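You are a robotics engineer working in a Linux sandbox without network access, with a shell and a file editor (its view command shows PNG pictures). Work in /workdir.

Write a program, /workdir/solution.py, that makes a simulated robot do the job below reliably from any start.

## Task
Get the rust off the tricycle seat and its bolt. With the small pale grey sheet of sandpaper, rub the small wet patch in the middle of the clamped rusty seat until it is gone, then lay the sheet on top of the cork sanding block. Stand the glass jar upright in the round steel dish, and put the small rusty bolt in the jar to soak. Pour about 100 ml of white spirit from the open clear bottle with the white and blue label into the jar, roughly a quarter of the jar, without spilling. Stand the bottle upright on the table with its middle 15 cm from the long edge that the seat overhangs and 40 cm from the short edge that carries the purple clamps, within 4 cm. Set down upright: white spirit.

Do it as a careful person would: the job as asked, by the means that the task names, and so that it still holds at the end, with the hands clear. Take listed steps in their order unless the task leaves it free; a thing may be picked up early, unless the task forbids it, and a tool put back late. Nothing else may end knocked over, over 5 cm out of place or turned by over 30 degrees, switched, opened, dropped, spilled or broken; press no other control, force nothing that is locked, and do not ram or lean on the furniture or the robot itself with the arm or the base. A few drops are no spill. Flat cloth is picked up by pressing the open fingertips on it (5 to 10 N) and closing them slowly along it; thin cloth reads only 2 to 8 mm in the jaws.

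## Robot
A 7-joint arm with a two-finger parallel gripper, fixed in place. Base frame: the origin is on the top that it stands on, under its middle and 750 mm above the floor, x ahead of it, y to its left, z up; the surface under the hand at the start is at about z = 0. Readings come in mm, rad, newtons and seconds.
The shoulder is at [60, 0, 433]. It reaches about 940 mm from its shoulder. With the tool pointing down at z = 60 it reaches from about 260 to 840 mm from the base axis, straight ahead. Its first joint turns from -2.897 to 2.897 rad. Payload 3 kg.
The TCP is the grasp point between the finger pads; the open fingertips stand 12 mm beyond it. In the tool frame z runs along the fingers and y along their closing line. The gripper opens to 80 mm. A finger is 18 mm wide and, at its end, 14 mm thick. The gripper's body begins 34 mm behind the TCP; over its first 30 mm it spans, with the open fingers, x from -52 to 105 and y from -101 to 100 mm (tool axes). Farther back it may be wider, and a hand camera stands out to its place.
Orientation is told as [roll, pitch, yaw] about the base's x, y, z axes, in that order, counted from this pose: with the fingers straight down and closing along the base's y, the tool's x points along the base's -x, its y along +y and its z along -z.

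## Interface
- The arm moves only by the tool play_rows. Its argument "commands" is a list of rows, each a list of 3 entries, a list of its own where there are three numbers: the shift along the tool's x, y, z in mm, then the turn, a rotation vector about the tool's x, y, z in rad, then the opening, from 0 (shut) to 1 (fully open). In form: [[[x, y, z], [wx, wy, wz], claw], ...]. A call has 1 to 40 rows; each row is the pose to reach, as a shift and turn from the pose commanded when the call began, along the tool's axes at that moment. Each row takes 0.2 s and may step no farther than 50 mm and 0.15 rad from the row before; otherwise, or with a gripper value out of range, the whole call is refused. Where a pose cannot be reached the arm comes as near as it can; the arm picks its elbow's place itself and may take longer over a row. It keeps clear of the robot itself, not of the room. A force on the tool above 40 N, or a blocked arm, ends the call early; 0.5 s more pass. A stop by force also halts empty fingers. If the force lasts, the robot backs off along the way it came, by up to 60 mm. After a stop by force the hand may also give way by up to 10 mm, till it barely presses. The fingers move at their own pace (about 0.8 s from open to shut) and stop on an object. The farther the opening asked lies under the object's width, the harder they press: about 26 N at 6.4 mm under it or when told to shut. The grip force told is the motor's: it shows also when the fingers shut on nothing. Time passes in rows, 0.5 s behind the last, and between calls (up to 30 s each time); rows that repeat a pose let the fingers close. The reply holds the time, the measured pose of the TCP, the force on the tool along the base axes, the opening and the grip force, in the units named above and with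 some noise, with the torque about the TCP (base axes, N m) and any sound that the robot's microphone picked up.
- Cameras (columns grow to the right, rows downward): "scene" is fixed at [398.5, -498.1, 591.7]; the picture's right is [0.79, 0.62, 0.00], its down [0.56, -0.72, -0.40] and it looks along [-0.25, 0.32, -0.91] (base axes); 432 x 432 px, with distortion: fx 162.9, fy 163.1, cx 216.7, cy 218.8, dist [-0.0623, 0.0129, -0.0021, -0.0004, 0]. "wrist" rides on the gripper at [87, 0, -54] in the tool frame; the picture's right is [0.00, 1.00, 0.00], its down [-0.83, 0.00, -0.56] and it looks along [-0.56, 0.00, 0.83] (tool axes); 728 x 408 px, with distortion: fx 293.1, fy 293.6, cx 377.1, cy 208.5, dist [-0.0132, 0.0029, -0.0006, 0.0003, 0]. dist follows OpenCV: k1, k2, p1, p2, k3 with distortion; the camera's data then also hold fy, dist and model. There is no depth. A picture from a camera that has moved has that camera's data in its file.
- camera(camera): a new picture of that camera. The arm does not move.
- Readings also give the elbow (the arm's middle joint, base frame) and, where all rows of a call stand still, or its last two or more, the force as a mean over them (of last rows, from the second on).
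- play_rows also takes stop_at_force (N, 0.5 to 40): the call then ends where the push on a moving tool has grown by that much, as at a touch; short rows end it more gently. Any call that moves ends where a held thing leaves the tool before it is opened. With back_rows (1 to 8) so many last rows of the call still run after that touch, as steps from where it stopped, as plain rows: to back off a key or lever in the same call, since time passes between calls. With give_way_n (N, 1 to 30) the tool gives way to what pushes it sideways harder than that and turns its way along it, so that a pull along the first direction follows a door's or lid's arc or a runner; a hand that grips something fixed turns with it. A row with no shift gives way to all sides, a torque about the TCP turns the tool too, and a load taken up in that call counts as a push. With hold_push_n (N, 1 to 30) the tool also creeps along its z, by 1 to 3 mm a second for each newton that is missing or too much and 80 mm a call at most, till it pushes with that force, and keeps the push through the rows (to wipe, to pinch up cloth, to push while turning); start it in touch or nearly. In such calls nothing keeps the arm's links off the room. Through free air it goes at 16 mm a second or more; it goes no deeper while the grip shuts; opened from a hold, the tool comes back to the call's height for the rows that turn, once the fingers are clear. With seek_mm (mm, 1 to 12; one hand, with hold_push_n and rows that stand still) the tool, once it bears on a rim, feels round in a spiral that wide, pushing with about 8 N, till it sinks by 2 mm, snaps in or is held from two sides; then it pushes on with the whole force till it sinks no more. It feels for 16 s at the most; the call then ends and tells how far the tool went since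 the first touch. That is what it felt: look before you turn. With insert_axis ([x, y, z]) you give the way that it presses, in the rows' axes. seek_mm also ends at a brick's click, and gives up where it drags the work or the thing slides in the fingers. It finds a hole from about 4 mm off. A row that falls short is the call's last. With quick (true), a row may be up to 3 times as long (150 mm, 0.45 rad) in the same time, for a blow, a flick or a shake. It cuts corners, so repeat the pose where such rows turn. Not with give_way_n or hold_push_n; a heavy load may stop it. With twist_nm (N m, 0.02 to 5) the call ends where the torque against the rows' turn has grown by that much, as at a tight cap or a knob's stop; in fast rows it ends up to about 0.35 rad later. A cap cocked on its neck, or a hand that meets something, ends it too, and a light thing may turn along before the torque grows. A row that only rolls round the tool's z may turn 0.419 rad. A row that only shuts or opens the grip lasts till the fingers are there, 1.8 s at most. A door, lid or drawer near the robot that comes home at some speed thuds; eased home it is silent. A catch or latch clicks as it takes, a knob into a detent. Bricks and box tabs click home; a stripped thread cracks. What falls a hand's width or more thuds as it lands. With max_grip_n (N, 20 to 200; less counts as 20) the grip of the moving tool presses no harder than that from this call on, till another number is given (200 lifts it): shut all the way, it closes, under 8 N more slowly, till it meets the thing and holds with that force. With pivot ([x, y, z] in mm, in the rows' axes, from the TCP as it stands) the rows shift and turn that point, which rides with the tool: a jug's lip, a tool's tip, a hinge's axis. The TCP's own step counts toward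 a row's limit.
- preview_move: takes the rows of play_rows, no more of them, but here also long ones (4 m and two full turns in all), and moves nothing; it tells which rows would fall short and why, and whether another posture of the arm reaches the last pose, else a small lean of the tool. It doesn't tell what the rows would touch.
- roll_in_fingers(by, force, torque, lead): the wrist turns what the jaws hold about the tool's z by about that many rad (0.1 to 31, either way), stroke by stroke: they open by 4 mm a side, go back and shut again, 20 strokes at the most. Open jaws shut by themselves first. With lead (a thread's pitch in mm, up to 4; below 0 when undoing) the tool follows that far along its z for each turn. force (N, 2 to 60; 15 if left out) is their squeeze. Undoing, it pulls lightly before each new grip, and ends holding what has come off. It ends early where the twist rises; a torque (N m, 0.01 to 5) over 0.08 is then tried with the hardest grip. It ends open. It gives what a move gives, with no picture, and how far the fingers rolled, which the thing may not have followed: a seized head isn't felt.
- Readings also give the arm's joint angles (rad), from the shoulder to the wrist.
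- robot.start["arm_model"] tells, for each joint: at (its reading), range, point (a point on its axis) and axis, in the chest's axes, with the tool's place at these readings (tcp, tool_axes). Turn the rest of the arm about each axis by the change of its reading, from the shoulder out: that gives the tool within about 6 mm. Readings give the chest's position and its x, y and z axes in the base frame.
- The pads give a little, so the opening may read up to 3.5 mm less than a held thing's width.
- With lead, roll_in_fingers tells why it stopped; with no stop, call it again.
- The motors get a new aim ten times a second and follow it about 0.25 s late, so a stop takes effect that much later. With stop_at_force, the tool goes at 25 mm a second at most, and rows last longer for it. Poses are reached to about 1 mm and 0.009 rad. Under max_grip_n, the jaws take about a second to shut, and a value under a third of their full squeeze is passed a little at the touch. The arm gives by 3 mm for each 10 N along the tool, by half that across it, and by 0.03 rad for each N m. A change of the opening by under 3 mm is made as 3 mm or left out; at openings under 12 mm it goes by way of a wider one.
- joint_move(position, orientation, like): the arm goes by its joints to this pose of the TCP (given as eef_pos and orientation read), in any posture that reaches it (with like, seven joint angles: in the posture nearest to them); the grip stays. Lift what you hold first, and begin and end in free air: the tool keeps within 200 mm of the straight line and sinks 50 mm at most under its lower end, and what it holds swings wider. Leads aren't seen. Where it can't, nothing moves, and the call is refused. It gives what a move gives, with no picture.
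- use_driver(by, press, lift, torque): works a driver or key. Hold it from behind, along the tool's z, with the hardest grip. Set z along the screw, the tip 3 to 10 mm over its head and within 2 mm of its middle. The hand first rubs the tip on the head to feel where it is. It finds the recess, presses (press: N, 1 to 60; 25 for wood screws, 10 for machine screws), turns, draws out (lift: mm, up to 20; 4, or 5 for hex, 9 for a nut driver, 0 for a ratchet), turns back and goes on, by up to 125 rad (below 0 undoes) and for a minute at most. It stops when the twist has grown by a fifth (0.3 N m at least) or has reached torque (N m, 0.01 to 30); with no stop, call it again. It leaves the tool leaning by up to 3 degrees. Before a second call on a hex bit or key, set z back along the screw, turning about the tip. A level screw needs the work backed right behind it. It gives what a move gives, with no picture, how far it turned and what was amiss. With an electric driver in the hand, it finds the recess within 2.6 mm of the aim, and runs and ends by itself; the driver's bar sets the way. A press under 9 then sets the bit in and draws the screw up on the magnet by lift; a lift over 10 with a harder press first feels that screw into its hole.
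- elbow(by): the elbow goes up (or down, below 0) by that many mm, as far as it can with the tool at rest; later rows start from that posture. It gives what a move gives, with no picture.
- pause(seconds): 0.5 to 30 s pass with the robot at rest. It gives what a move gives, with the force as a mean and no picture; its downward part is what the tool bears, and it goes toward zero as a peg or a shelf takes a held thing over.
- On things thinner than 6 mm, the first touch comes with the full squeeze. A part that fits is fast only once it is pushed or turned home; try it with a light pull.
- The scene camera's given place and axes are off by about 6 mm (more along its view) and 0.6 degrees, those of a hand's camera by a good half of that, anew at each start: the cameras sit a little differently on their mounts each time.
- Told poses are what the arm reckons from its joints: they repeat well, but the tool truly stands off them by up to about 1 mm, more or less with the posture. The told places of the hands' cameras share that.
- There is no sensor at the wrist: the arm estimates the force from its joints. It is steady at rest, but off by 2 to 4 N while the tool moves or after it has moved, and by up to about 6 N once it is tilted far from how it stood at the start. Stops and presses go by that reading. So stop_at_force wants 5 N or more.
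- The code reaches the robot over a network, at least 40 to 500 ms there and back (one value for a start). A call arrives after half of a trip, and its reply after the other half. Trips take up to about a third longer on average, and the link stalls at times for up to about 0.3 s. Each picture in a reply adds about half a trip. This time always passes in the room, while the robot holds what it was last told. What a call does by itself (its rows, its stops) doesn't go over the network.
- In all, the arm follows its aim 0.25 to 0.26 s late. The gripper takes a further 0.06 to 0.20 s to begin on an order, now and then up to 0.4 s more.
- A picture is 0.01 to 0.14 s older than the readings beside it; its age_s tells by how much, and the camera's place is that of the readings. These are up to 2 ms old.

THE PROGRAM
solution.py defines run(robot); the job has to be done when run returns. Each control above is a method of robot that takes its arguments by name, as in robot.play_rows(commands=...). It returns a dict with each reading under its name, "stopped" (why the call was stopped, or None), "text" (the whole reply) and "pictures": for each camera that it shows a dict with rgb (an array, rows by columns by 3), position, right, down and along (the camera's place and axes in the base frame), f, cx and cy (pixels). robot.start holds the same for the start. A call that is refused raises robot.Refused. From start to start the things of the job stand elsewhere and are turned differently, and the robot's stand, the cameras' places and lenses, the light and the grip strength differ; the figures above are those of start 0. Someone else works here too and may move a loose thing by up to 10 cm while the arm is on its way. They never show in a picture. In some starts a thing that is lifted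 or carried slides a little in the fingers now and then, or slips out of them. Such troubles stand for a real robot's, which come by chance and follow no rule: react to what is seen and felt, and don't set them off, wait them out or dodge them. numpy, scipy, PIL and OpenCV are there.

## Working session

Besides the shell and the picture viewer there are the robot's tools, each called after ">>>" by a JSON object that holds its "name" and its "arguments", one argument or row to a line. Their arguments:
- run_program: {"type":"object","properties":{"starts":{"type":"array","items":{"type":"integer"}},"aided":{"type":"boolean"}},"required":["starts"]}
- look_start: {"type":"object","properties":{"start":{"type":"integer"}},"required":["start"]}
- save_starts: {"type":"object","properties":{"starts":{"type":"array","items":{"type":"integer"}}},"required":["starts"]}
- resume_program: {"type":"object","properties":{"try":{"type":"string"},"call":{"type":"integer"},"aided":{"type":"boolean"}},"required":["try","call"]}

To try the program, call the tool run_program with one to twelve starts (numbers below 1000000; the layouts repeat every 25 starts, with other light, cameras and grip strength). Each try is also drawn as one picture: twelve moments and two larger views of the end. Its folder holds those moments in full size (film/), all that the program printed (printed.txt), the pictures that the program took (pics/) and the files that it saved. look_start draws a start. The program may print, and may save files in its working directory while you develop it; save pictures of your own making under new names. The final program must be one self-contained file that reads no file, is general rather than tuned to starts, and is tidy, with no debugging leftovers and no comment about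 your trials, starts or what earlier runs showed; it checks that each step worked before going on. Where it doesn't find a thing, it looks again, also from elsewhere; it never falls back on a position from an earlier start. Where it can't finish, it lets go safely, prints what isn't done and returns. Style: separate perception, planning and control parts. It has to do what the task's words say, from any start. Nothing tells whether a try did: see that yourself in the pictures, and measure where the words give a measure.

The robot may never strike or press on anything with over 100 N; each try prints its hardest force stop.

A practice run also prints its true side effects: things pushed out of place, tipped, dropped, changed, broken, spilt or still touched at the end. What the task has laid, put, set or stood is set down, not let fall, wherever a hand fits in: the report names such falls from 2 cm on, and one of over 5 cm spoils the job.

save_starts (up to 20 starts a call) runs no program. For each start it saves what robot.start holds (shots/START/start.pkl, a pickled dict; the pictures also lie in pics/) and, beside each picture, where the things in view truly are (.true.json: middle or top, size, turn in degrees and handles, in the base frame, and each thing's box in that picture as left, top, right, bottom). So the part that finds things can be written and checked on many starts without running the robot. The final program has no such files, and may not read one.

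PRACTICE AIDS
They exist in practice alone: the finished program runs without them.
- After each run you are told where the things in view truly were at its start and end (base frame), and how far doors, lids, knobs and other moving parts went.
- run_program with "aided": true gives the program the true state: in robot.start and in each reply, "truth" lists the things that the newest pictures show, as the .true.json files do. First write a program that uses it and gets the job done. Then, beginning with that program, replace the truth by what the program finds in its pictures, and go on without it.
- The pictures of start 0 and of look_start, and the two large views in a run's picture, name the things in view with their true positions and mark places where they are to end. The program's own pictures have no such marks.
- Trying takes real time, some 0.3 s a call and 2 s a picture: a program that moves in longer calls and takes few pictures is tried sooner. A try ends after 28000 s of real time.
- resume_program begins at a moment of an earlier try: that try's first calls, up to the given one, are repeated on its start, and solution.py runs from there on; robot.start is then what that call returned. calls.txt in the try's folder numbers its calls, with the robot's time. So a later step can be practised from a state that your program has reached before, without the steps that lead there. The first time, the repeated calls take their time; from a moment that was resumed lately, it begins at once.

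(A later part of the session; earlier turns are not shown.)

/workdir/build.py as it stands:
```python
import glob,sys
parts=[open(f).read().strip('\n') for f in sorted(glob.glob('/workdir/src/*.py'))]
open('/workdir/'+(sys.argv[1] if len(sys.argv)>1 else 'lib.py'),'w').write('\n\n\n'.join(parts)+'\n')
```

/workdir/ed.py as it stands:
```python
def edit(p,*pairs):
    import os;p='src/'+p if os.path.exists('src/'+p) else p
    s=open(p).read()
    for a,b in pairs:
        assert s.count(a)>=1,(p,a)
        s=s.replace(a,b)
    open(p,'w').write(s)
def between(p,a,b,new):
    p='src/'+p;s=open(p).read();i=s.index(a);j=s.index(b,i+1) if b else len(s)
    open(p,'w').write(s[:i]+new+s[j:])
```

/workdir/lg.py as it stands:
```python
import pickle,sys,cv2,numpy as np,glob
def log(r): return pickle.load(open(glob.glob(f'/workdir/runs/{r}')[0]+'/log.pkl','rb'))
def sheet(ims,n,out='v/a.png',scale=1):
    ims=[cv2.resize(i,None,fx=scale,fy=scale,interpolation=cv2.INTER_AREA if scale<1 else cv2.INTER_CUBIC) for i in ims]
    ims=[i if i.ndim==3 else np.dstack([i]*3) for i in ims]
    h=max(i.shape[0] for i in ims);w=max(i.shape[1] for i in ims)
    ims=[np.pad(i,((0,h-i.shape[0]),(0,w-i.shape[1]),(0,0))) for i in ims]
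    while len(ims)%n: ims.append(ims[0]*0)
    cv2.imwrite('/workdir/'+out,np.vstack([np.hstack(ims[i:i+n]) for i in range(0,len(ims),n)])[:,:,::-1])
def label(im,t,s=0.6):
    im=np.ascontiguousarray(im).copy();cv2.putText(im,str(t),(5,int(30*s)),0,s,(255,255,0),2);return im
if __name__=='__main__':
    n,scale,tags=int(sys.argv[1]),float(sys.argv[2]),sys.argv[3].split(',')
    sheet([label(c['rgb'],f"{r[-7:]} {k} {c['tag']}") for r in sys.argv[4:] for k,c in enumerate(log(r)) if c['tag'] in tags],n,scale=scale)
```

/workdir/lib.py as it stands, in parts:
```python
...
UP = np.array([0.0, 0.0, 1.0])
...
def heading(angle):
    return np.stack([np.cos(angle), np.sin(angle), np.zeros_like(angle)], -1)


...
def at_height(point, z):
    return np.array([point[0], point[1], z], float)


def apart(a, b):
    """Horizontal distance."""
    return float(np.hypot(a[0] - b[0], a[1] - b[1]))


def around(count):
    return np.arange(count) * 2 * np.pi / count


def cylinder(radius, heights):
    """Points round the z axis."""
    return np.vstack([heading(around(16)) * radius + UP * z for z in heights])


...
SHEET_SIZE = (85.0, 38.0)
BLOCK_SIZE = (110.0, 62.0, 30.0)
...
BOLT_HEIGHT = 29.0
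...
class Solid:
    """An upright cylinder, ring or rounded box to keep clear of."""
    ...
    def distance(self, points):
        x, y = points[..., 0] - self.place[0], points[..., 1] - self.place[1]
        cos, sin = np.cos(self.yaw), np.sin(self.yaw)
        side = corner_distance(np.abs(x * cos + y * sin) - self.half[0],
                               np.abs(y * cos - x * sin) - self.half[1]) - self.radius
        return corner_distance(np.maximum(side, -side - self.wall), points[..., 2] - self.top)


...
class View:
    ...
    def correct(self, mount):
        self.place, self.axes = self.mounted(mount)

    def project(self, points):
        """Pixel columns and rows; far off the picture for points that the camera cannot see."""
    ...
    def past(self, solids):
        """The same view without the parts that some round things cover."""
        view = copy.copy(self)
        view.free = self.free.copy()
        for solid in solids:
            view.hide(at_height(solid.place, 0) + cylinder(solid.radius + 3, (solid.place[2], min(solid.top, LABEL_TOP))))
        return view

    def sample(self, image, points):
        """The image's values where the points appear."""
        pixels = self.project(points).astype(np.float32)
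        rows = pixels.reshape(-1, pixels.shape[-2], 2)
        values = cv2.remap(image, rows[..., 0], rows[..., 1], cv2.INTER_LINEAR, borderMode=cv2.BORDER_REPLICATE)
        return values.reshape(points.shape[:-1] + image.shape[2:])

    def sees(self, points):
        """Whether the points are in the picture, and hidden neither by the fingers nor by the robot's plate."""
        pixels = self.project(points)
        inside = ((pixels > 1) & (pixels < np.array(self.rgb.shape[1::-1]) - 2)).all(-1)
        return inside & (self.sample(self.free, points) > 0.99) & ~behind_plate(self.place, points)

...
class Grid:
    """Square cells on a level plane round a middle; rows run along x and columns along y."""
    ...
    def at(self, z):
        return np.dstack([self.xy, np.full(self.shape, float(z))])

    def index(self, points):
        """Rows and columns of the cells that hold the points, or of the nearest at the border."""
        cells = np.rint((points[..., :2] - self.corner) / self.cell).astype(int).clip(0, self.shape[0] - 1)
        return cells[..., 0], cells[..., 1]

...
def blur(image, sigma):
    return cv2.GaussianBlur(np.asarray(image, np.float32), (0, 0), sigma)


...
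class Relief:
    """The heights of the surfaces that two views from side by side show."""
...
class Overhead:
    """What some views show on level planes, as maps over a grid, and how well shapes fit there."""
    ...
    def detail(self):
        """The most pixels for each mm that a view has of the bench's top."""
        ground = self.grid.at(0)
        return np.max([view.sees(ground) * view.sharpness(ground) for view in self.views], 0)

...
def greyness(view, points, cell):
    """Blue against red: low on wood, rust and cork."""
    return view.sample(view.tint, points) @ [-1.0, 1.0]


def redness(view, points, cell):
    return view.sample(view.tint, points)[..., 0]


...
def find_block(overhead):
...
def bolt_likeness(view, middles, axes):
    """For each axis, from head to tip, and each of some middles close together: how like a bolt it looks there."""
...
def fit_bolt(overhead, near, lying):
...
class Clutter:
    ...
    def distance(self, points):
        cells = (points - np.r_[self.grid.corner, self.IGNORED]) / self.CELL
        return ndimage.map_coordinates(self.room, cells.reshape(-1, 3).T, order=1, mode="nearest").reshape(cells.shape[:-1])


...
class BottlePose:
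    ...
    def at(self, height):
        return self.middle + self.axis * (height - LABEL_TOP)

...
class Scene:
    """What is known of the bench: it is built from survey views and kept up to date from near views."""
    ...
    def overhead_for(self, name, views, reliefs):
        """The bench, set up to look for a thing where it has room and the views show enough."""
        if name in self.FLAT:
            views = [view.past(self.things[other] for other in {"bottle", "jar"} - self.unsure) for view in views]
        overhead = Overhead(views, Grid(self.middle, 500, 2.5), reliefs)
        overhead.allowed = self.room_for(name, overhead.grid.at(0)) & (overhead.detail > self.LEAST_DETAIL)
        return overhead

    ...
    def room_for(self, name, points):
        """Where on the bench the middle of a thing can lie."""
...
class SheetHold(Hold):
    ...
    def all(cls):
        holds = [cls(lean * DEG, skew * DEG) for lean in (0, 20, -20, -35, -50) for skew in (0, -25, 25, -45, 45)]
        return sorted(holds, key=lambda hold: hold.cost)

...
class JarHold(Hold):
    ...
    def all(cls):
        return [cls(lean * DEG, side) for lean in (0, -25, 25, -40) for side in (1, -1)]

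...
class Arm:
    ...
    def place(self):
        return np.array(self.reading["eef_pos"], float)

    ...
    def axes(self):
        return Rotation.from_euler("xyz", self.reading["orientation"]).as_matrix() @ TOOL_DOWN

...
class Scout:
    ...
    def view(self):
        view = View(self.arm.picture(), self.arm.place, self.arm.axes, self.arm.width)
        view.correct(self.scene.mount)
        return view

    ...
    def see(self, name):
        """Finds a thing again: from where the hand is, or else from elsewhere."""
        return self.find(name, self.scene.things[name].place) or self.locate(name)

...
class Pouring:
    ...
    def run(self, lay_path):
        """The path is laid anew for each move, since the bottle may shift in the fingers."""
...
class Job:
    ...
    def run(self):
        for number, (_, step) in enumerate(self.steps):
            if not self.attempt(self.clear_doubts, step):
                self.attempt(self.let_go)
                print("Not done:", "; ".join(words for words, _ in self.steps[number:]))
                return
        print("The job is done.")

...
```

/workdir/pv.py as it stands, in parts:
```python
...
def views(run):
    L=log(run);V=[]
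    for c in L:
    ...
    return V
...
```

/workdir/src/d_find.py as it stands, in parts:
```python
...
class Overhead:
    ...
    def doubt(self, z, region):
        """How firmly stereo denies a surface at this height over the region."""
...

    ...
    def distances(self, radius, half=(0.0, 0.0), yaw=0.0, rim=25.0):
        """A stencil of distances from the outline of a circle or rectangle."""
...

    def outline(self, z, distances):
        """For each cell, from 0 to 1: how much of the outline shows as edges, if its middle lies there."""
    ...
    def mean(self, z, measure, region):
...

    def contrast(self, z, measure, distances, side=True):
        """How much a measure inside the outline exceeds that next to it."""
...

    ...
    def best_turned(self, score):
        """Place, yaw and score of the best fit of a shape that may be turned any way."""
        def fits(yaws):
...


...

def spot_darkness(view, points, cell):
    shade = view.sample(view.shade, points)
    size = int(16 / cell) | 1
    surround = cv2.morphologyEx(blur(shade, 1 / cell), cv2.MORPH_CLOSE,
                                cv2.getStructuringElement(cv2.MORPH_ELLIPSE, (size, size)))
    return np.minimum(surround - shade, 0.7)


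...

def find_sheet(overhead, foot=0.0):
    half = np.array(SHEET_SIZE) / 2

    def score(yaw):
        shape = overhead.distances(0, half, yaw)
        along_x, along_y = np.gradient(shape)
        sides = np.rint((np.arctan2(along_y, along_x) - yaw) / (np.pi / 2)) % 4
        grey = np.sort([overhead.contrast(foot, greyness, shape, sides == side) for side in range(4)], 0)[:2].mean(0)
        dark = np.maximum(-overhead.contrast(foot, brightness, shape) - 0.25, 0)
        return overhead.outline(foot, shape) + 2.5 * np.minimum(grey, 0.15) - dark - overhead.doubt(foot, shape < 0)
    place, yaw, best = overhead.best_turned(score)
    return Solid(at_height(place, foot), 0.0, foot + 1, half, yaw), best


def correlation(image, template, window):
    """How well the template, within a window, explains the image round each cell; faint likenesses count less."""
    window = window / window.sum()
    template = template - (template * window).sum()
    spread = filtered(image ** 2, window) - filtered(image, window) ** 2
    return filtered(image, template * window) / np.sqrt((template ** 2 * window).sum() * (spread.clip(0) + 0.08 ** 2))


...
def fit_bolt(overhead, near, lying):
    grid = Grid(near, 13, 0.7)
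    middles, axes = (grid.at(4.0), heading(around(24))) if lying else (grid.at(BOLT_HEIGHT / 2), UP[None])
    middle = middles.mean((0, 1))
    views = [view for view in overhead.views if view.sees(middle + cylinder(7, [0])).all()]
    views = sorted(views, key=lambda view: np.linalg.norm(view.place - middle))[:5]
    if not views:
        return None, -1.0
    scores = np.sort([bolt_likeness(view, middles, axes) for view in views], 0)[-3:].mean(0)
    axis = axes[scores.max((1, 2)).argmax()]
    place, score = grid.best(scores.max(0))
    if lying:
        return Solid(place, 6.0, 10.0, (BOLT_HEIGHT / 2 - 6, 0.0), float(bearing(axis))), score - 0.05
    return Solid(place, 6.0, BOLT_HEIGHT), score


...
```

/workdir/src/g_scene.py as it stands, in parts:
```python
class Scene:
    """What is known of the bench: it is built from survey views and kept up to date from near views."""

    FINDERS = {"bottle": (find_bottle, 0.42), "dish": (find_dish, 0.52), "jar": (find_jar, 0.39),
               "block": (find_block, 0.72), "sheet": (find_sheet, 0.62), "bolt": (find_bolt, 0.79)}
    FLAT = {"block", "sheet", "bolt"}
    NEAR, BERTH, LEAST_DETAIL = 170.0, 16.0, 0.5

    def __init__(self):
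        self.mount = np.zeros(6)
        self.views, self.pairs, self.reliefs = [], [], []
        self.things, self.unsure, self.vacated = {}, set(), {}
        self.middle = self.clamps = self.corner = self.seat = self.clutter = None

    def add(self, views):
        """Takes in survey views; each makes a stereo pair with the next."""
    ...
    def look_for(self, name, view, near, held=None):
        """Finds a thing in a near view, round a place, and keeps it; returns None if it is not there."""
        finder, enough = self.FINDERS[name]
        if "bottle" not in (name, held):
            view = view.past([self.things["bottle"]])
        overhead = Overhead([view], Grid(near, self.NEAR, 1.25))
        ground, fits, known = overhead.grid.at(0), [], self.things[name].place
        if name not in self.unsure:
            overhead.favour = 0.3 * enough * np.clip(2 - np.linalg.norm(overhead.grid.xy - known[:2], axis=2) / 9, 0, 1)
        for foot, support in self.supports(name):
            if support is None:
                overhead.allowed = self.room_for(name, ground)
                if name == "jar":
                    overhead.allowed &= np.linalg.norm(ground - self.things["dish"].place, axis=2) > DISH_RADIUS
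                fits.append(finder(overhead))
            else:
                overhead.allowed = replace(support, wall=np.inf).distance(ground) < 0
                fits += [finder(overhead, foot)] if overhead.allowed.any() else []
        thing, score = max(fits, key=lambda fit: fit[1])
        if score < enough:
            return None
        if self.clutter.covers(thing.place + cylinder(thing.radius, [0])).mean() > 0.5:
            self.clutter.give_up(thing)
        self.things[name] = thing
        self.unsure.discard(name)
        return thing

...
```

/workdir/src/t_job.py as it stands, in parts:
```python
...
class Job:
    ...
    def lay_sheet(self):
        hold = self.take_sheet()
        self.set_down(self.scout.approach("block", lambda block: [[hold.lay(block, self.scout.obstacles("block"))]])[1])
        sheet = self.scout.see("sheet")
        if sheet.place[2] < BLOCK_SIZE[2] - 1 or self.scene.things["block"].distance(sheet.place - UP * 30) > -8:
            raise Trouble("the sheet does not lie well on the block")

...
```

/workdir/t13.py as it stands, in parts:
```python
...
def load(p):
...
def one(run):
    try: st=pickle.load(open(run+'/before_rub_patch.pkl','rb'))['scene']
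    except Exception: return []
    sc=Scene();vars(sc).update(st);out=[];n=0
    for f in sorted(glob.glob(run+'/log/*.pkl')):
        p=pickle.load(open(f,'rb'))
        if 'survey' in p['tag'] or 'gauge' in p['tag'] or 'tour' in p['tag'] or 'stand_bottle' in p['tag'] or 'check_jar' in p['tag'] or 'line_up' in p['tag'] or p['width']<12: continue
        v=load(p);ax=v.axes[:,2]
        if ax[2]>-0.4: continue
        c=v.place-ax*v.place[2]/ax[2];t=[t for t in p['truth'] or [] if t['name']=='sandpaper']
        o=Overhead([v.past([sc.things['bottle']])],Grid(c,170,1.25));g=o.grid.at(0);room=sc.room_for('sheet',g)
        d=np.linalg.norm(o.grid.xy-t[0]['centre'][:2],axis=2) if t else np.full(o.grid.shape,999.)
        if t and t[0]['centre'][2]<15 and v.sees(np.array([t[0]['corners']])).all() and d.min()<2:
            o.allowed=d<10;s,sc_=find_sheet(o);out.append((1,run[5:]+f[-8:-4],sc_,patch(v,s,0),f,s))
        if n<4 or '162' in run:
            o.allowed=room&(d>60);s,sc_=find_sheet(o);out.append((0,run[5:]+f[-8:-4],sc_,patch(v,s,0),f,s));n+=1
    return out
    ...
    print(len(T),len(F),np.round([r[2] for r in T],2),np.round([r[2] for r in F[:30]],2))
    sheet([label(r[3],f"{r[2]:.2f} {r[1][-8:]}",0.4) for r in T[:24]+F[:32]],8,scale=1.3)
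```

View /workdir/v/a.png

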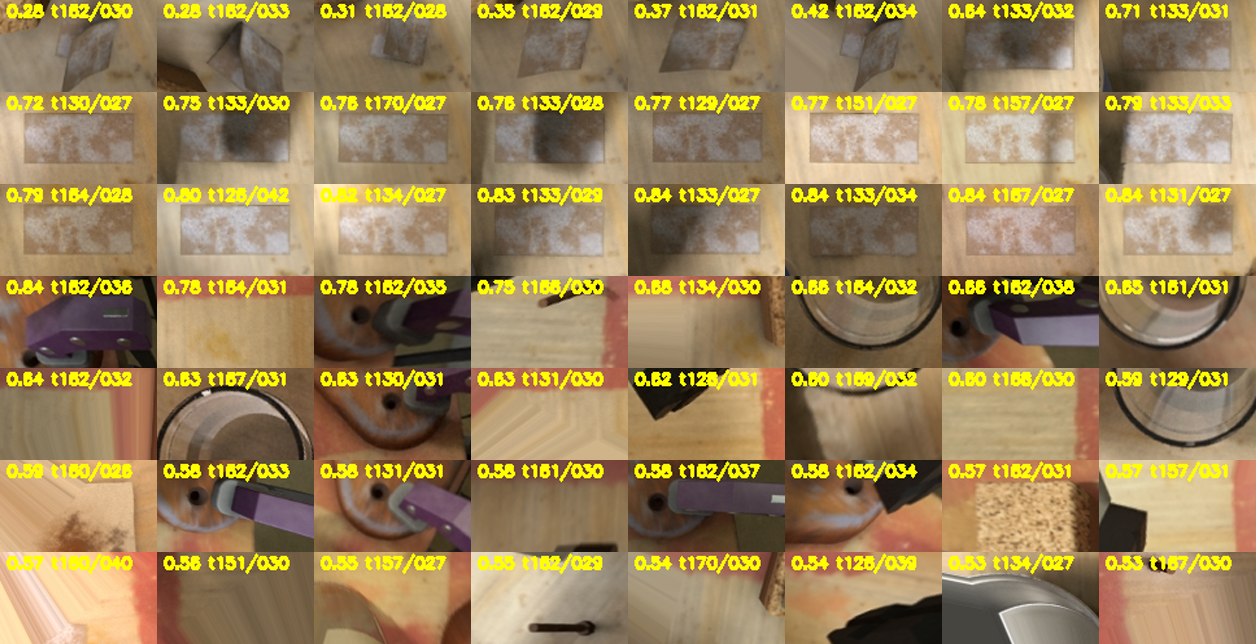

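```bash
cd /workdir && export OMP_NUM_THREADS=1 OPENBLAS_NUM_THREADS=1 && grep -n "def blur" -A4 src/*.py; cat > t14.py <<'E'
import sys,pickle,glob
from lib import *
from lg import sheet,label
from t13 import load
def mottle(view, points, cell):
    grey=greyness(view,points,cell)
    sx,sy=np.gradient(blur(grey,1.2/cell),cell);s=sx+1j*sy
    both=blur(np.abs(s)**2,4/cell)-np.abs(blur((s**2).real,4/cell)+1j*blur((s**2).imag,4/cell))
    return np.sqrt(both.clip(0))
if __name__=='__main__':
  ims=[]
  for r,k in (('046_start162',27),('046_start162',29),('046_start162',30),('046_start162',36),('046_start133',32),('051_start157',30),('051_start164',31),('052_start166',30)):
    p=pickle.load(open(f'runs/{r}/log/{k:03d}.pkl','rb'));v=load(p);ax=v.axes[:,2];c=v.place-ax*v.place[2]/ax[2]
    g=Grid(c,170,1.25);P=g.at(0 if r[:3]=='046' else 30);see=v.sees(P)
    gr=greyness(v,P,1.25);m=mottle(v,P,1.25);rd=redness(v,P,1.25)
    med=np.median(gr[see]);
    ims+=[(v.sample(v.rgb,P)*see[...,None]).astype(np.uint8),label(((gr+0.8)*255*see).clip(0,255).astype(np.uint8),f'{med:.2f}'),(m*255/0.03*see).clip(0,255).astype(np.uint8)]
  sheet(ims,6,scale=0.85)
E
python t14.py
```

```text
src/c_view.py:118:def blur(image, sigma):
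src/c_view.py-119-    return cv2.GaussianBlur(np.asarray(image, np.float32), (0, 0), sigma)
src/c_view.py-120-
src/c_view.py-121-
src/c_view.py-122-def grain(image, sigma):
```

View /workdir/v/a.png

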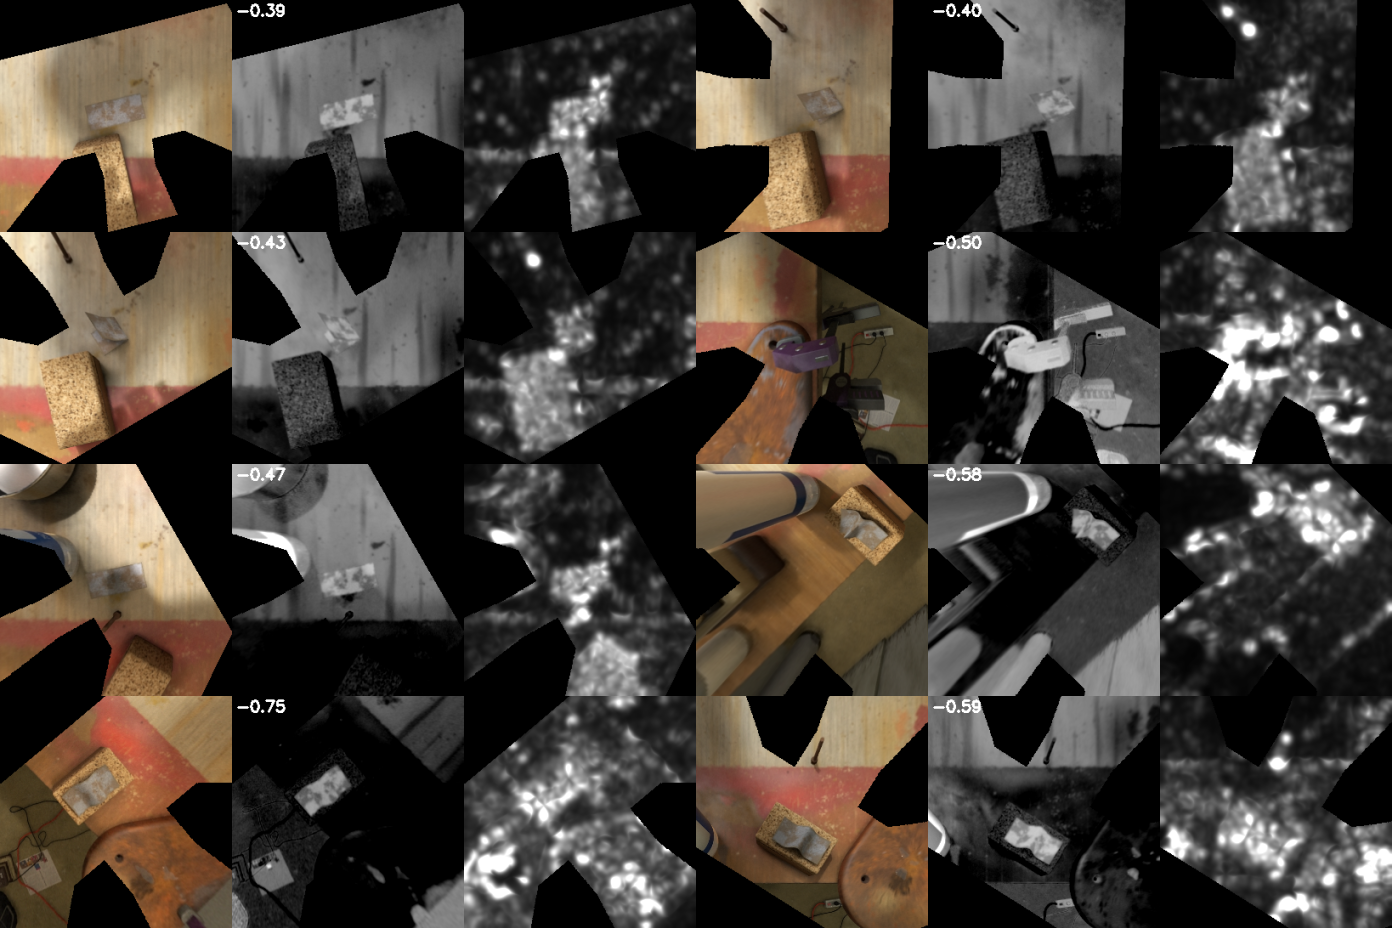

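```bash
cd /workdir && export OMP_NUM_THREADS=1 OPENBLAS_NUM_THREADS=1 && python - <<'E'
from ed import *
edit('d_find.py',
('''def spot_darkness(''','''def mottle(view, points, cell):
    """Changes of greyness that run in no direction, from 0 to 1."""
    along_x, along_y = np.gradient(blur(greyness(view, points, cell), 1.2 / cell), cell)
    xx, xy, yy = (blur(product, 4 / cell) for product in (along_x ** 2, along_x * along_y, along_y ** 2))
    return np.minimum(np.sqrt((xx + yy - np.hypot(xx - yy, 2 * xy)).clip(0)) / 0.014, 1)


def spot_darkness('''))
between('d_find.py','def find_sheet','def correlation','''def find_sheet(overhead, foot=0.0):
    """The sheet lying open, or else folded double, when its outline tells less and its turn does not matter."""
    def score(half, edge_weight, yaw):
        shape = overhead.distances(0, half, yaw)
        along_x, along_y = np.gradient(shape)
        sides = np.rint((np.arctan2(along_y, along_x) - yaw) / (np.pi / 2)) % 4
        grey = np.sort([overhead.contrast(foot, greyness, shape, sides == side) for side in range(4)], 0)[:2].mean(0)
        dark = np.maximum(-overhead.contrast(foot, brightness, shape) - 0.25, 0)
        plain = np.maximum(0.8 - overhead.mean(foot, mottle, shape < 0), 0)
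        flaws = dark + plain + overhead.mean(foot, purple, shape < 0) + overhead.doubt(foot, shape < 0)
        return edge_weight * overhead.outline(foot, shape) + (5 - 2.5 * edge_weight) * np.minimum(grey, 0.15) - flaws

    half = np.array(SHEET_SIZE) / 2
    place, yaw, best = overhead.best_turned(partial(score, half, 1.0))
    middle, folded = overhead.best(score(half * [0.45, 1], 0.0, 0.0) - 0.06)
    if folded > best:
        place, half, yaw, best = middle, half * [0.45, 1], 0.0, folded
    return Solid(at_height(place, foot), 0.0, foot + 1, half, yaw), best


''')
E
python build.py; sed -i 's/f"{r\[2\]:.2f} {r\[1\]\[-8:\]}"/f"{r[2]:.2f}{chr(70) if r[5].half[0]<30 else chr(32)}{r[1][-7:]}"/' t13.py; time python t13.py '044*' '046*' '05[12]*'
```

```text
32 84 [0.22 0.29 0.34 0.4  0.42 0.49 0.64 0.71 0.72 0.75 0.76 0.76 0.77 0.77
 0.78 0.79 0.79 0.8  0.82 0.83 0.84 0.84 0.84 0.84 0.87 0.87 0.88 0.88
 0.89 0.9  0.91 0.91] [0.69 0.69 0.69 0.69 0.69 0.69 0.65 0.65 0.64 0.64 0.64 0.63 0.61 0.61
 0.59 0.57 0.57 0.56 0.56 0.55 0.5  0.5  0.49 0.47 0.47 0.44 0.44 0.43
 0.42 0.41]
real	3m25.341s
user	6m41.573s
sys	0m0.895s
```

View /workdir/v/a.png

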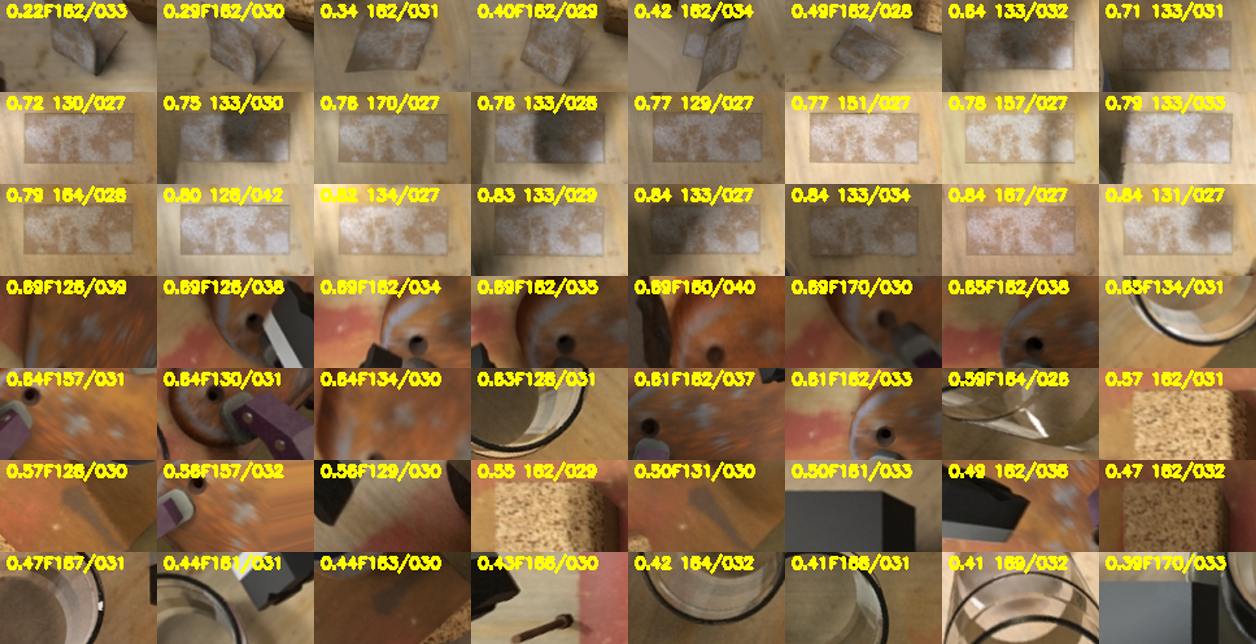

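```bash
cd /workdir && export OMP_NUM_THREADS=1 OPENBLAS_NUM_THREADS=1 && python - <<'E'
import pickle,numpy as np,lib
R=pickle.load(open('v/sheets.pkl','rb'))
def f(r):
    p=np.log(r[3][21:50,45:76].astype(float)+8);g=p[...,2]-p[...,0];P=np.log(r[3].astype(float)+8);G=P[...,2]-P[...,0]
    return f"{r[2]:.2f}:{g.mean():.2f}/{np.percentile(g,80):.2f}/{np.median(G[:8]):.2f}"
print(' '.join(f(r) for r in sorted([r for r in R if r[0]],key=lambda r:r[2])))
print(' '.join(f(r) for r in sorted([r for r in R if not r[0]],key=lambda r:-r[2])[:32]))
E
```

```text
0.22:-0.20/-0.13/-0.26 0.29:-0.23/-0.16/-0.27 0.34:-0.23/-0.17/-0.43 0.40:-0.24/-0.17/-0.35 0.42:-0.21/-0.11/-0.35 0.49:-0.25/-0.16/-0.38 0.64:-0.26/-0.18/-0.49 0.71:-0.26/-0.17/-0.49 0.72:-0.24/-0.16/-0.46 0.75:-0.23/-0.17/-0.49 0.76:-0.21/-0.14/-0.43 0.76:-0.24/-0.18/-0.50 0.77:-0.21/-0.13/-0.45 0.77:-0.17/-0.10/-0.40 0.78:-0.17/-0.09/-0.49 0.79:-0.10/-0.03/-0.36 0.79:-0.34/-0.26/-0.57 0.80:-0.09/-0.02/-0.29 0.82:-0.21/-0.14/-0.43 0.83:-0.16/-0.07/-0.48 0.84:-0.23/-0.15/-0.48 0.84:-0.29/-0.21/-0.51 0.84:-0.21/-0.14/-0.47 0.84:-0.18/-0.10/-0.45 0.87:-0.28/-0.20/-0.53 0.87:-0.41/-0.33/-0.66 0.88:-0.32/-0.24/-0.56 0.88:-0.21/-0.13/-0.48 0.89:-0.33/-0.26/-0.58 0.90:-0.22/-0.15/-0.47 0.91:-0.25/-0.16/-0.45 0.91:-0.17/-0.09/-0.40
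0.69:-0.66/-0.42/-0.85 0.69:-0.56/-0.37/-0.67 0.69:-0.44/-0.14/-0.69 0.69:-0.47/-0.22/-0.74 0.69:-0.72/-0.47/-1.04 0.69:-0.55/-0.36/-0.70 0.65:-0.49/-0.30/-0.70 0.65:-0.22/-0.09/-0.44 0.64:-0.67/-0.43/-0.68 0.64:-0.33/-0.19/-0.86 0.64:-0.67/-0.48/-0.84 0.63:-0.31/-0.22/-0.55 0.61:-0.55/-0.31/-0.75 0.61:-0.41/-0.19/-0.66 0.59:-0.36/-0.23/-0.51 0.57:-0.55/-0.50/-0.77 0.57:-0.75/-0.60/-0.85 0.56:-0.65/-0.41/-0.73 0.56:-0.45/-0.35/-0.30 0.55:-0.56/-0.51/-0.77 0.50:-0.66/-0.51/-0.81 0.50:-0.09/-0.04/-0.37 0.49:-0.56/-0.19/-0.81 0.47:-0.69/-0.65/-0.85 0.47:-0.25/-0.20/-0.53 0.44:-0.29/-0.11/-0.28 0.44:-0.69/-0.56/-0.65 0.43:-0.28/-0.26/-0.39 0.42:-0.30/-0.27/-0.52 0.41:-0.28/-0.13/-0.52 0.41:-0.31/-0.23/-0.31 0.39:0.01/0.06/-0.25
```

```bash
cd /workdir && export OMP_NUM_THREADS=1 OPENBLAS_NUM_THREADS=1 && python - <<'E'
from ed import *
between('d_find.py','def find_sheet','def correlation','''def find_sheet(overhead, foot=0.0):
    half = np.array(SHEET_SIZE) / 2

    def score(yaw):
        shape = overhead.distances(0, half, yaw)
        along_x, along_y = np.gradient(shape)
        sides = np.rint((np.arctan2(along_y, along_x) - yaw) / (np.pi / 2)) % 4
        grey = np.sort([overhead.contrast(foot, greyness, shape, sides == side) for side in range(4)], 0)[:2].mean(0)
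        dark = np.maximum(-overhead.contrast(foot, brightness, shape) - 0.25, 0)
        plain = np.maximum(0.7 - overhead.mean(foot, mottle, shape < 0), 0)
        flaws = dark + plain + overhead.mean(foot, purple, shape < 0) + overhead.doubt(foot, shape < 0)
        return overhead.outline(foot, shape) + 2.5 * np.minimum(grey, 0.15) - flaws
    place, yaw, best = overhead.best_turned(score)
    return Solid(at_height(place, foot), 0.0, foot + 1, half, yaw), best


''')
E
python build.py; cat tsv.py; cat > t15.py <<'E'
"""see-sheet views: sheet on block score, block score; empty block score"""
import sys,pickle,glob
from lib import *
from t13 import load
from multiprocessing import Pool
def one(run):
    try: st=pickle.load(open(run+'/before_lay_sheet.pkl','rb'))['scene']
    except Exception: return ''
    sc=Scene();vars(sc).update(st);s=run[5:]
    for f in sorted(glob.glob(run+'/log/*.pkl')):
        p=pickle.load(open(f,'rb'))
        if not p['tag'].startswith('lay_sheet'): continue
        v=load(p);b=sc.things['block'];o=Overhead([v.past([sc.things['bottle']])],Grid(b.place,170,1.25));g=o.grid.at(0)
        o.allowed=b.distance(g)<0;sh,s1=find_sheet(o,30.);o.allowed=sc.room_for('block',g);bl,s2=find_block(o)
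        t=[t for t in p['truth'] if t['name']=='sanding block'][0]['centre']
        s+=f" | {'see' if 'see' in p['tag'] else 'app'} sheet {s1:.2f} block {s2:.2f} err {apart(bl.place,t):.0f} in {bl.distance(sh.place-UP*30):.0f}"
    return s
with Pool(2) as p:
    for o in p.imap(one,[r for a in sys.argv[1:] for r in sorted(glob.glob(f'runs/{a}'))]):
        if o: print(o)
E
python t15.py '044*' '046*' '05[12]*'
```

```text
"""tsv.py runs : rebuild the scene from logged survey views and compare with truth"""
from bolts import *
from dev2 import world
import sys,time,lib
from multiprocessing import Pool
NAMES=dict(jar='glass jar',dish='steel parts dish',bottle='white spirit bottle',block='sanding block',sheet='sandpaper',bolt='rusty bolt')
def one(run):
    S=int(run.split('start')[-1]);W,yaw,th,_=world(S);sc=Scene();truth={};group=[]
    L=[pickle.load(open(f,'rb')) for f in sorted(glob.glob(run+'/log/*.pkl'))] or pickle.load(open(run+'/log.pkl','rb'))
    for c in L:
        if 'survey_along' in c['tag'] or c['tag'] in('pan','sta','stb'):
            truth.update({t['name']:t for t in c['truth'] or []});v=View(c,c['tcp'],c['axes'],c['width'])
            if group and np.linalg.norm(v.place-group[-1].place)>70: sc.add(group);group=[]
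            group.append(v)
    sc.add(group);sc.middle=W(-460,0,0);out=[];fits=[];ff=lib.fit_bolt
    def g(*a): r=ff(*a);fits.append(r);return r
    lib.fit_bolt=g;scores={}
    for n,(f,e) in list(Scene.FINDERS.items()):
        def h(*a,f=f,n=n): r=f(*a);scores[n]=r[1];return r
        Scene.FINDERS[n]=(h,e)
    t=time.time();ok=sc.build()
    for n,v in sc.things.items():
        out.append(f"{n} {scores[n]:.2f}"+(f"/{apart(truth[NAMES[n]]['centre'],v.place):.0f}" if NAMES[n] in truth else ''))
    false=max([x[1] for x in fits if x[0] and apart(x[0].place,sc.things['bolt'].place)>20]+[0])
    return f"{run[5:]} {ok} {time.time()-t:.0f}s "+' '.join(out)+f" top {sc.things['bolt'].top} next {false:.2f}"
if __name__=='__main__':
    with Pool(2,maxtasksperchild=1) as p:
        for o in p.imap(one,[r for a in sys.argv[1:] for r in sorted(glob.glob(f'runs/{a}'))]): print(o,flush=True)
044_start128 | app sheet 0.48 block 1.19 err 3 in -20 | see sheet 0.70 block 1.02 err 3 in -29
044_start129 | app sheet 0.39 block 1.07 err 1 in -20 | see sheet 0.74 block 0.86 err 2 in -24
044_start130 | app sheet 0.44 block 1.18 err 1 in -21 | see sheet 0.87 block 0.97 err 1 in -27
046_start131 | app sheet 0.41 block 1.20 err 1 in -19 | see sheet 0.80 block 0.98 err 2 in -30
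046_start133 | app sheet 0.32 block 1.25 err 1 in -19 | see sheet 0.84 block 1.14 err 1 in -20
046_start134 | app sheet 0.46 block 1.27 err 1 in -19 | see sheet 0.89 block 1.05 err 2 in -29
046_start151 | app sheet 0.39 block 1.19 err 3 in -19 | see sheet 0.85 block 1.02 err 4 in -26
051_start157 | app sheet 0.52 block 1.13 err 3 in -21 | see sheet 0.73 block 0.98 err 3 in -30
051_start160 | app sheet 0.43 block 1.22 err 2 in -20 | see sheet 0.93 block 1.06 err 2 in -30
051_start161 | app sheet 0.44 block 1.34 err 0 in -19 | see sheet 0.72 block 1.16 err 1 in -30
051_start163 | app sheet 0.40 block 1.20 err 1 in -19 | see sheet 0.76 block 1.07 err 1 in -29
051_start164 | app sheet 0.40 block 1.08 err 1 in -19 | see sheet 0.90 block 0.91 err 1 in -28
052_start166 | app sheet 0.47 block 1.14 err 3 in -21 | see sheet 0.91 block 1.00 err 4 in -30
052_start167 | app sheet 0.43 block 1.22 err 1 in -19 | see sheet 0.97 block 1.10 err 1 in -30
052_start168 | app sheet 0.41 block 0.97 err 1 in -19 | see sheet 0.86 block 0.90 err 2 in -25
052_start169 | app sheet 0.22 block 1.25 err 1 in 0 | see sheet 0.83 block 1.09 err 1 in -27
052_start170 | app sheet 0.50 block 1.35 err 2 in -20 | see sheet 0.91 block 1.15 err 3 in -28
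```

```bash
cd /workdir && export OMP_NUM_THREADS=1 OPENBLAS_NUM_THREADS=1 && python - <<'E'
from ed import *
edit('g_scene.py',('0.3 * enough * np.clip(2 -','self.FAVOUR * np.clip(2 -'),
('''    NEAR, BERTH, LEAST_DETAIL = 170.0, 16.0, 0.5
''','''    NEAR, BERTH, LEAST_DETAIL, FAVOUR = 170.0, 16.0, 0.5, 0.11
'''))
edit('t_job.py',('''        sheet = self.scout.see("sheet")
        if sheet.place[2] < BLOCK_SIZE[2] - 1 or self.scene.things["block"].distance(sheet.place - UP * 30) > -8:
''','''        block, sheet = self.scout.see("block"), self.scout.see("sheet")
        if sheet.place[2] < block.top or block.distance(at_height(sheet.place, 0)) > -8:
'''))
edit('tsv.py',("if 'survey_along' in c['tag']","if c['tag'].startswith('survey')"))
E
python build.py; python tsv.py 051_start157 051_start160 052_start167 052_start169 046_start162 046_start133
```

```text
051_start157 True 71s bottle 0.57/1 dish 0.85/1 jar 0.50/1 block 1.04/2 sheet 0.61/2 bolt 0.92/1 top 29.0 next 0.63
051_start160 True 71s bottle 0.52/2 dish 0.87/1 jar 0.54/2 block 1.02/1 sheet 0.69/0 bolt 0.75/622 top 10.0 next 0.74
052_start167 True 68s bottle 0.57/3 dish 0.85/2 jar 0.56/1 block 0.97/2 sheet 0.72/1 bolt 0.92/2 top 29.0 next 0.72
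052_start169 True 70s bottle 0.56/2 dish 0.84/2 jar 0.53/3 block 1.17/4 sheet 0.77/2 bolt 0.89/3 top 29.0 next 0.71
046_start162 True 63s bottle 0.55/2 dish 0.82/2 jar 0.46/3 block 1.16/1 sheet 0.79/0 bolt 0.94/1 top 29.0 next 0.73
046_start133 True 66s bottle 0.50/1 dish 0.80/1 jar 0.57/3 block 1.10/3 sheet 0.82/5 bolt 0.90/2 top 29.0 next 0.64
```

```bash
cd /workdir && export OMP_NUM_THREADS=1 OPENBLAS_NUM_THREADS=1 && cat crops.py | head -20; sed -n 3,16p runs/051_start160/dev.txt | cut -c1-140; cat > t16.py <<'E'
from bolts import *
import lib,sys
from lg import sheet,label
run=glob.glob('runs/'+sys.argv[1])[0]
sc=Scene();vars(sc).update(pickle.load(open(run+'/before_rub_patch.pkl','rb'))['scene']);views=[];c=None
for f in sorted(glob.glob(run+'/log/*.pkl')):
    p=pickle.load(open(f,'rb'));t=[t for t in p['truth'] or [] if t['name']=='rusty bolt'];v=load(f);v.correct(sc.mount)
    if t and c is None: c=at_height(t[0]['centre'],0)
    if p['tag'].startswith('survey'): views.append(v)
pairs=[(a,b) for a,b in zip(views,views[1:]) if np.linalg.norm(a.place-b.place)<70];del sc.things['bolt']
o=sc.overhead_for('bolt',views,[Relief(*p) for p in pairs]);i=o.grid.index(c)
print('allowed',o.allowed[i],'detail',o.detail[i],'fit',fit_bolt(o,c,False))
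disc=o.distances(3.0,rim=3)<=0;doubt=o.doubt(0.0,o.distances(25.0)<0);dark=np.mean([o.mean(z,spot_darkness,disc) for z in (2.,11.,20.)],0)-doubt
print('dark',dark[i[0]-2:i[0]+3,i[1]-2:i[1]+3].max(),'doubt',doubt[i])
for _ in range(24):
    near,s=o.best(dark);print(f'{s:.2f}:{apart(near,c):.0f}',end=' ');dark[np.linalg.norm(o.grid.xy-near[:2],axis=2)<15]=-1
ims=[]
for v in sorted([v for v in o.views if v.sees(c+cylinder(7,[14])).all()],key=lambda v:np.linalg.norm(v.place-c))[:10]:
    s=bolt_likeness(v,Grid(c,5,0.7).at(14.5),UP[None]).max();p=v.project(c[None]+UP*14)[0]
    ims.append(label(cv2.resize(cv2.getRectSubPix(v.rgb,(60,60),tuple(p)),(240,240),interpolation=cv2.INTER_CUBIC).clip(0,255).astype(np.uint8),f'{s:.2f} d{np.linalg.norm(v.place-c):.0f}'))
sheet(ims,5)
E
python t16.py 051_start160
```

```text
"""crops.py run x y z [half] : crops round a base point in all logged pictures"""
import sys,pickle,glob
from lib import *
from lg import sheet,label
run=glob.glob(f'runs/{sys.argv[1]}*')[0];p=np.array([[float(a) for a in sys.argv[2:5]]]);h=int(sys.argv[5]) if len(sys.argv)>5 else 40;ims=[]
for f in sorted(glob.glob(run+'/log/*.pkl')):
    c=pickle.load(open(f,'rb'));v=View(c,c['tcp'],c['axes'],c['width']);v.correct(c['mount'])
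    if v.sees(p).any():
        x,y=v.project(p)[0];im=cv2.resize(cv2.getRectSubPix(np.asarray(c['rgb'],np.uint8),(2*h,2*h),(x,y)),(160,160),interpolation=cv2.INTER_CUBIC)
        ims.append(label(im,f"{f[-7:-4]} {np.linalg.norm(v.place-p):.0f}",0.45))
sheet(ims[:24],8,scale=1)
  jump ok off 82 sink 0 len 449 dq 0.02
build True 44s goal [-318.1  119.7] seat [-634.9  233.6] mount [ 1.6  1.1 -0.1 -0.4  0.2 -0.1] [0.58, 0.88, 0.54, 0.98, 0.66, 0.87] ['1.1', 
  jump ok off 33 sink 0 len 189 dq 0.02
build True 67s goal [-318.6  120.2] seat [-634.4  234. ] mount [ 1.1  0.9 -0.2 -0.4  0.2 -0.1] [0.52, 0.87, 0.54, 1.02, 0.68, 0.75] ['1.1', 
== survey True t 117.3
  jump ok off 75 sink 0 len 519 dq 0.06
#26 look bolt None [0.62] 
#27 look bolt None [0.69] 
  jump ok off 16 sink 0 len 226 dq 0.05
  plan views_along way0 J mark -1.12 lean 0 0s
  jump ok off 148 sink 137 len 393 dq 0.03
#40 look bolt [-486.8   81.6    0. ] [0.89, 0.85] err 1.4
#41 patch [-619.1  240.2] 1111 0.5
  plan approach way11  mark 0.11 lean 0 15s
allowed True detail 1.0251521372028114 fit (Solid(place=array([461., -82.,   0.]), radius=6.0, top=29.0, half=(0.0, 0.0), yaw=0.0, wall=inf), 0.7384128946898744)
dark 0.4279685221307683 doubt 0.0
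0.43:3 0.34:523 0.33:660 0.30:551 0.28:537 0.27:142 0.27:644 0.26:92 0.25:221 0.25:157 0.23:627 0.23:629 0.23:384 0.23:641 0.23:604 0.22:175 0.21:695 0.21:368 0.21:473 0.20:612 0.20:187 0.20:508 0.20:132 0.20:125 
```

View /workdir/v/a.png

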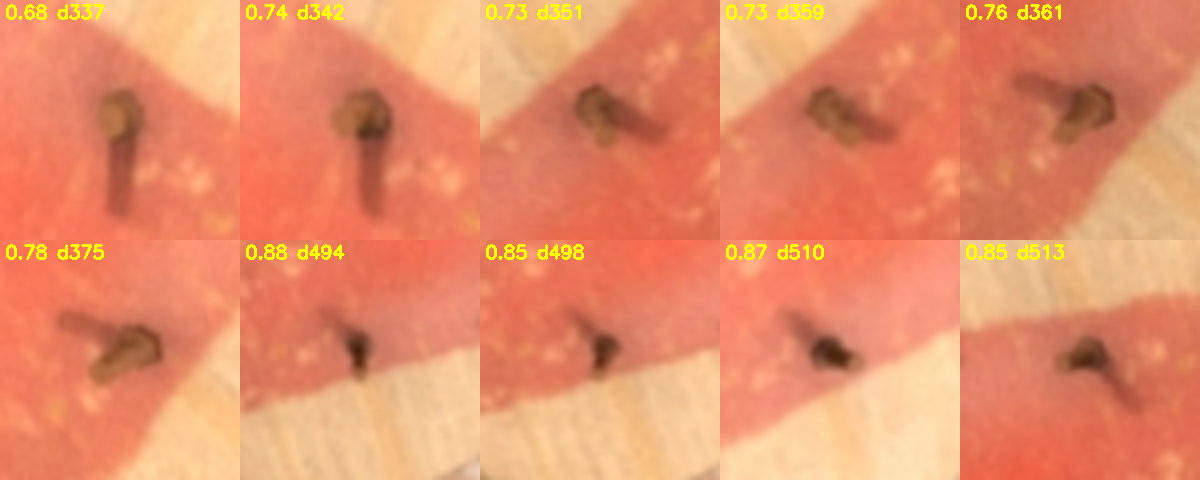

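```bash
cd /workdir && export OMP_NUM_THREADS=1 OPENBLAS_NUM_THREADS=1 && cat > tb3.py <<'E'
"""tb3.py runs: all bolt candidates with (likeness per view, dark), survey and near"""
from bolts import *
import lib,sys
from multiprocessing import Pool
def cands(overhead,c):
    disc, out = overhead.distances(3.0, rim=3) <= 0, []
    doubt = overhead.doubt(0.0, overhead.distances(25.0) < 0)
    for lying, heights, count in ((False, (2.0, 11.0, 20.0), 20), (True, (4.0,), 8)):
        dark = np.mean([overhead.mean(z, spot_darkness, disc) for z in heights], 0) - doubt
        for _ in range(count):
            near, d = overhead.best(dark)
            grid = Grid(near, 13, 0.7)
            middles, axes = (grid.at(4.0), heading(around(24))) if lying else (grid.at(BOLT_HEIGHT / 2), UP[None])
            middle = middles.mean((0, 1))
            views = [view for view in overhead.views if view.sees(middle + cylinder(7, [0])).all()]
            views = sorted(views, key=lambda view: np.linalg.norm(view.place - middle))[:10]
            if views:
                S=np.array([bolt_likeness(view, middles, axes) for view in views]);r=[]
                for n,k in ((5,3),(10,4),(10,6)):
                    p,s=grid.best(np.sort(S[:n],0)[-k:].mean(0).max(0));r.append(s-0.05*lying)
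                out.append((apart(p,c),lying,d,*r))
            dark[np.linalg.norm(overhead.grid.xy - near[:2], axis=2) < 15] = -1
    return np.array(out)
def one(run):
    try: st=pickle.load(open(run+'/before_rub_patch.pkl','rb'))['scene']
    except Exception: return run,None,[]
    sc=Scene();vars(sc).update(st);views=[];near=[];c=None
    for f in sorted(glob.glob(run+'/log/*.pkl')):
        p=pickle.load(open(f,'rb'));t=[t for t in p['truth'] or [] if t['name']=='rusty bolt'];v=load(f);v.correct(sc.mount)
        if t and c is None: c=at_height(t[0]['centre'],0)
        if p['tag'].startswith('survey'): views.append(v)
        elif t and apart(t[0]['centre'],c)<2 and np.linalg.norm(v.place-c)<260 and v.sees(c+cylinder(15,[0])).all() and p['width']>12: near.append(v)
    if c is None: return run,None,[]
    pairs=[(a,b) for a,b in zip(views,views[1:]) if np.linalg.norm(a.place-b.place)<70];del sc.things['bolt']
    S=cands(sc.overhead_for('bolt',views,[Relief(*p) for p in pairs]),c);N=[]
    for v in near[-2:]:
        o=Overhead([v.past([sc.things['bottle']])],Grid(c+[20,10,0],170,1.25));o.allowed=sc.room_for('bolt',o.grid.at(0));N.append(cands(o,c))
    return run,S,N
if __name__=='__main__':
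    with Pool(2,maxtasksperchild=1) as p: R=p.map(one,[r for a in sys.argv[1:] for r in sorted(glob.glob(f'runs/{a}'))],1)
    pickle.dump(R,open('v/boltc.pkl','wb'))
E
time python tb3.py '044*' '046*' '05[12]*'; cat > tb4.py <<'E'
import pickle,numpy as np
R=pickle.load(open('v/boltc.pkl','rb'))
def tf(A,col,w):
    s=A[:,col]+w*(np.minimum(A[:,2],0.5)-0.4);return max(list(s[A[:,0]<6])+[0]),max(list(s[A[:,0]>20])+[0])
for col in (3,4,5):
  for w in (0,0.3,0.6):
    S=np.array([tf(r[1],col,w) for r in R if r[1] is not None]);print('survey',col,w,np.sort(S[:,0])[:4].round(2),np.sort(S[:,1])[::-1][:4].round(2),np.sort(S[:,0]-S[:,1])[:3].round(2))
for w in (0,0.3,0.6):
    S=np.array([tf(n,3,w) for r in R for n in r[2]]);print('near',w,len(S),np.sort(S[:,0])[:8].round(2),np.sort(S[:,1])[::-1][:6].round(2),np.sort(S[:,0]-S[:,1])[:5].round(2))
E
python tb4.py
```

```text
survey 3 0 [0.74 0.87 0.89 0.9 ] [0.75 0.74 0.73 0.72] [-0.01  0.17  0.18]
survey 3 0.3 [0.75 0.9  0.92 0.93] [0.77 0.77 0.76 0.75] [-0.03  0.18  0.19]
survey 3 0.6 [0.75 0.93 0.95 0.96] [0.8  0.8  0.79 0.78] [-0.05  0.18  0.19]
survey 4 0 [0.84 0.89 0.9  0.91] [0.74 0.73 0.73 0.73] [0.1  0.18 0.19]
survey 4 0.3 [0.84 0.92 0.93 0.94] [0.76 0.76 0.76 0.76] [0.08 0.18 0.2 ]
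survey 4 0.6 [0.85 0.95 0.96 0.97] [0.79 0.79 0.79 0.79] [0.06 0.19 0.2 ]
survey 5 0 [0.81 0.88 0.88 0.9 ] [0.72 0.72 0.72 0.72] [0.1  0.18 0.19]
survey 5 0.3 [0.82 0.91 0.91 0.93] [0.75 0.75 0.75 0.75] [0.08 0.19 0.2 ]
survey 5 0.6 [0.82 0.94 0.94 0.96] [0.78 0.78 0.78 0.77] [0.06 0.19 0.2 ]
near 0 31 [0.81 0.82 0.84 0.86 0.86 0.87 0.87 0.88] [0.74 0.71 0.7  0.69 0.68 0.68] [0.13 0.15 0.18 0.19 0.2 ]
near 0.3 31 [0.75 0.84 0.87 0.88 0.88 0.89 0.89 0.9 ] [0.72 0.72 0.7  0.7  0.7  0.68] [0.05 0.17 0.19 0.24 0.24]
near 0.6 31 [0.71 0.85 0.9  0.91 0.91 0.92 0.92 0.93] [0.75 0.75 0.72 0.72 0.72 0.71] [-0.    0.18  0.19  0.24  0.24]
real	4m5.496s
user	7m54.427s
sys	0m11.021s
```

```bash
cd /workdir && export OMP_NUM_THREADS=1 OPENBLAS_NUM_THREADS=1 && python - <<'E'
from ed import *
edit('d_find.py',('np.linalg.norm(view.place - middle))[:5]','np.linalg.norm(view.place - middle))[:10]'),('for view in views], 0)[-3:].mean(0)','for view in views], 0)[-4:].mean(0)'))
edit('g_scene.py',('(find_bolt, 0.79)','(find_bolt, 0.78)'))
E
python build.py
```

```text
(no output)
```

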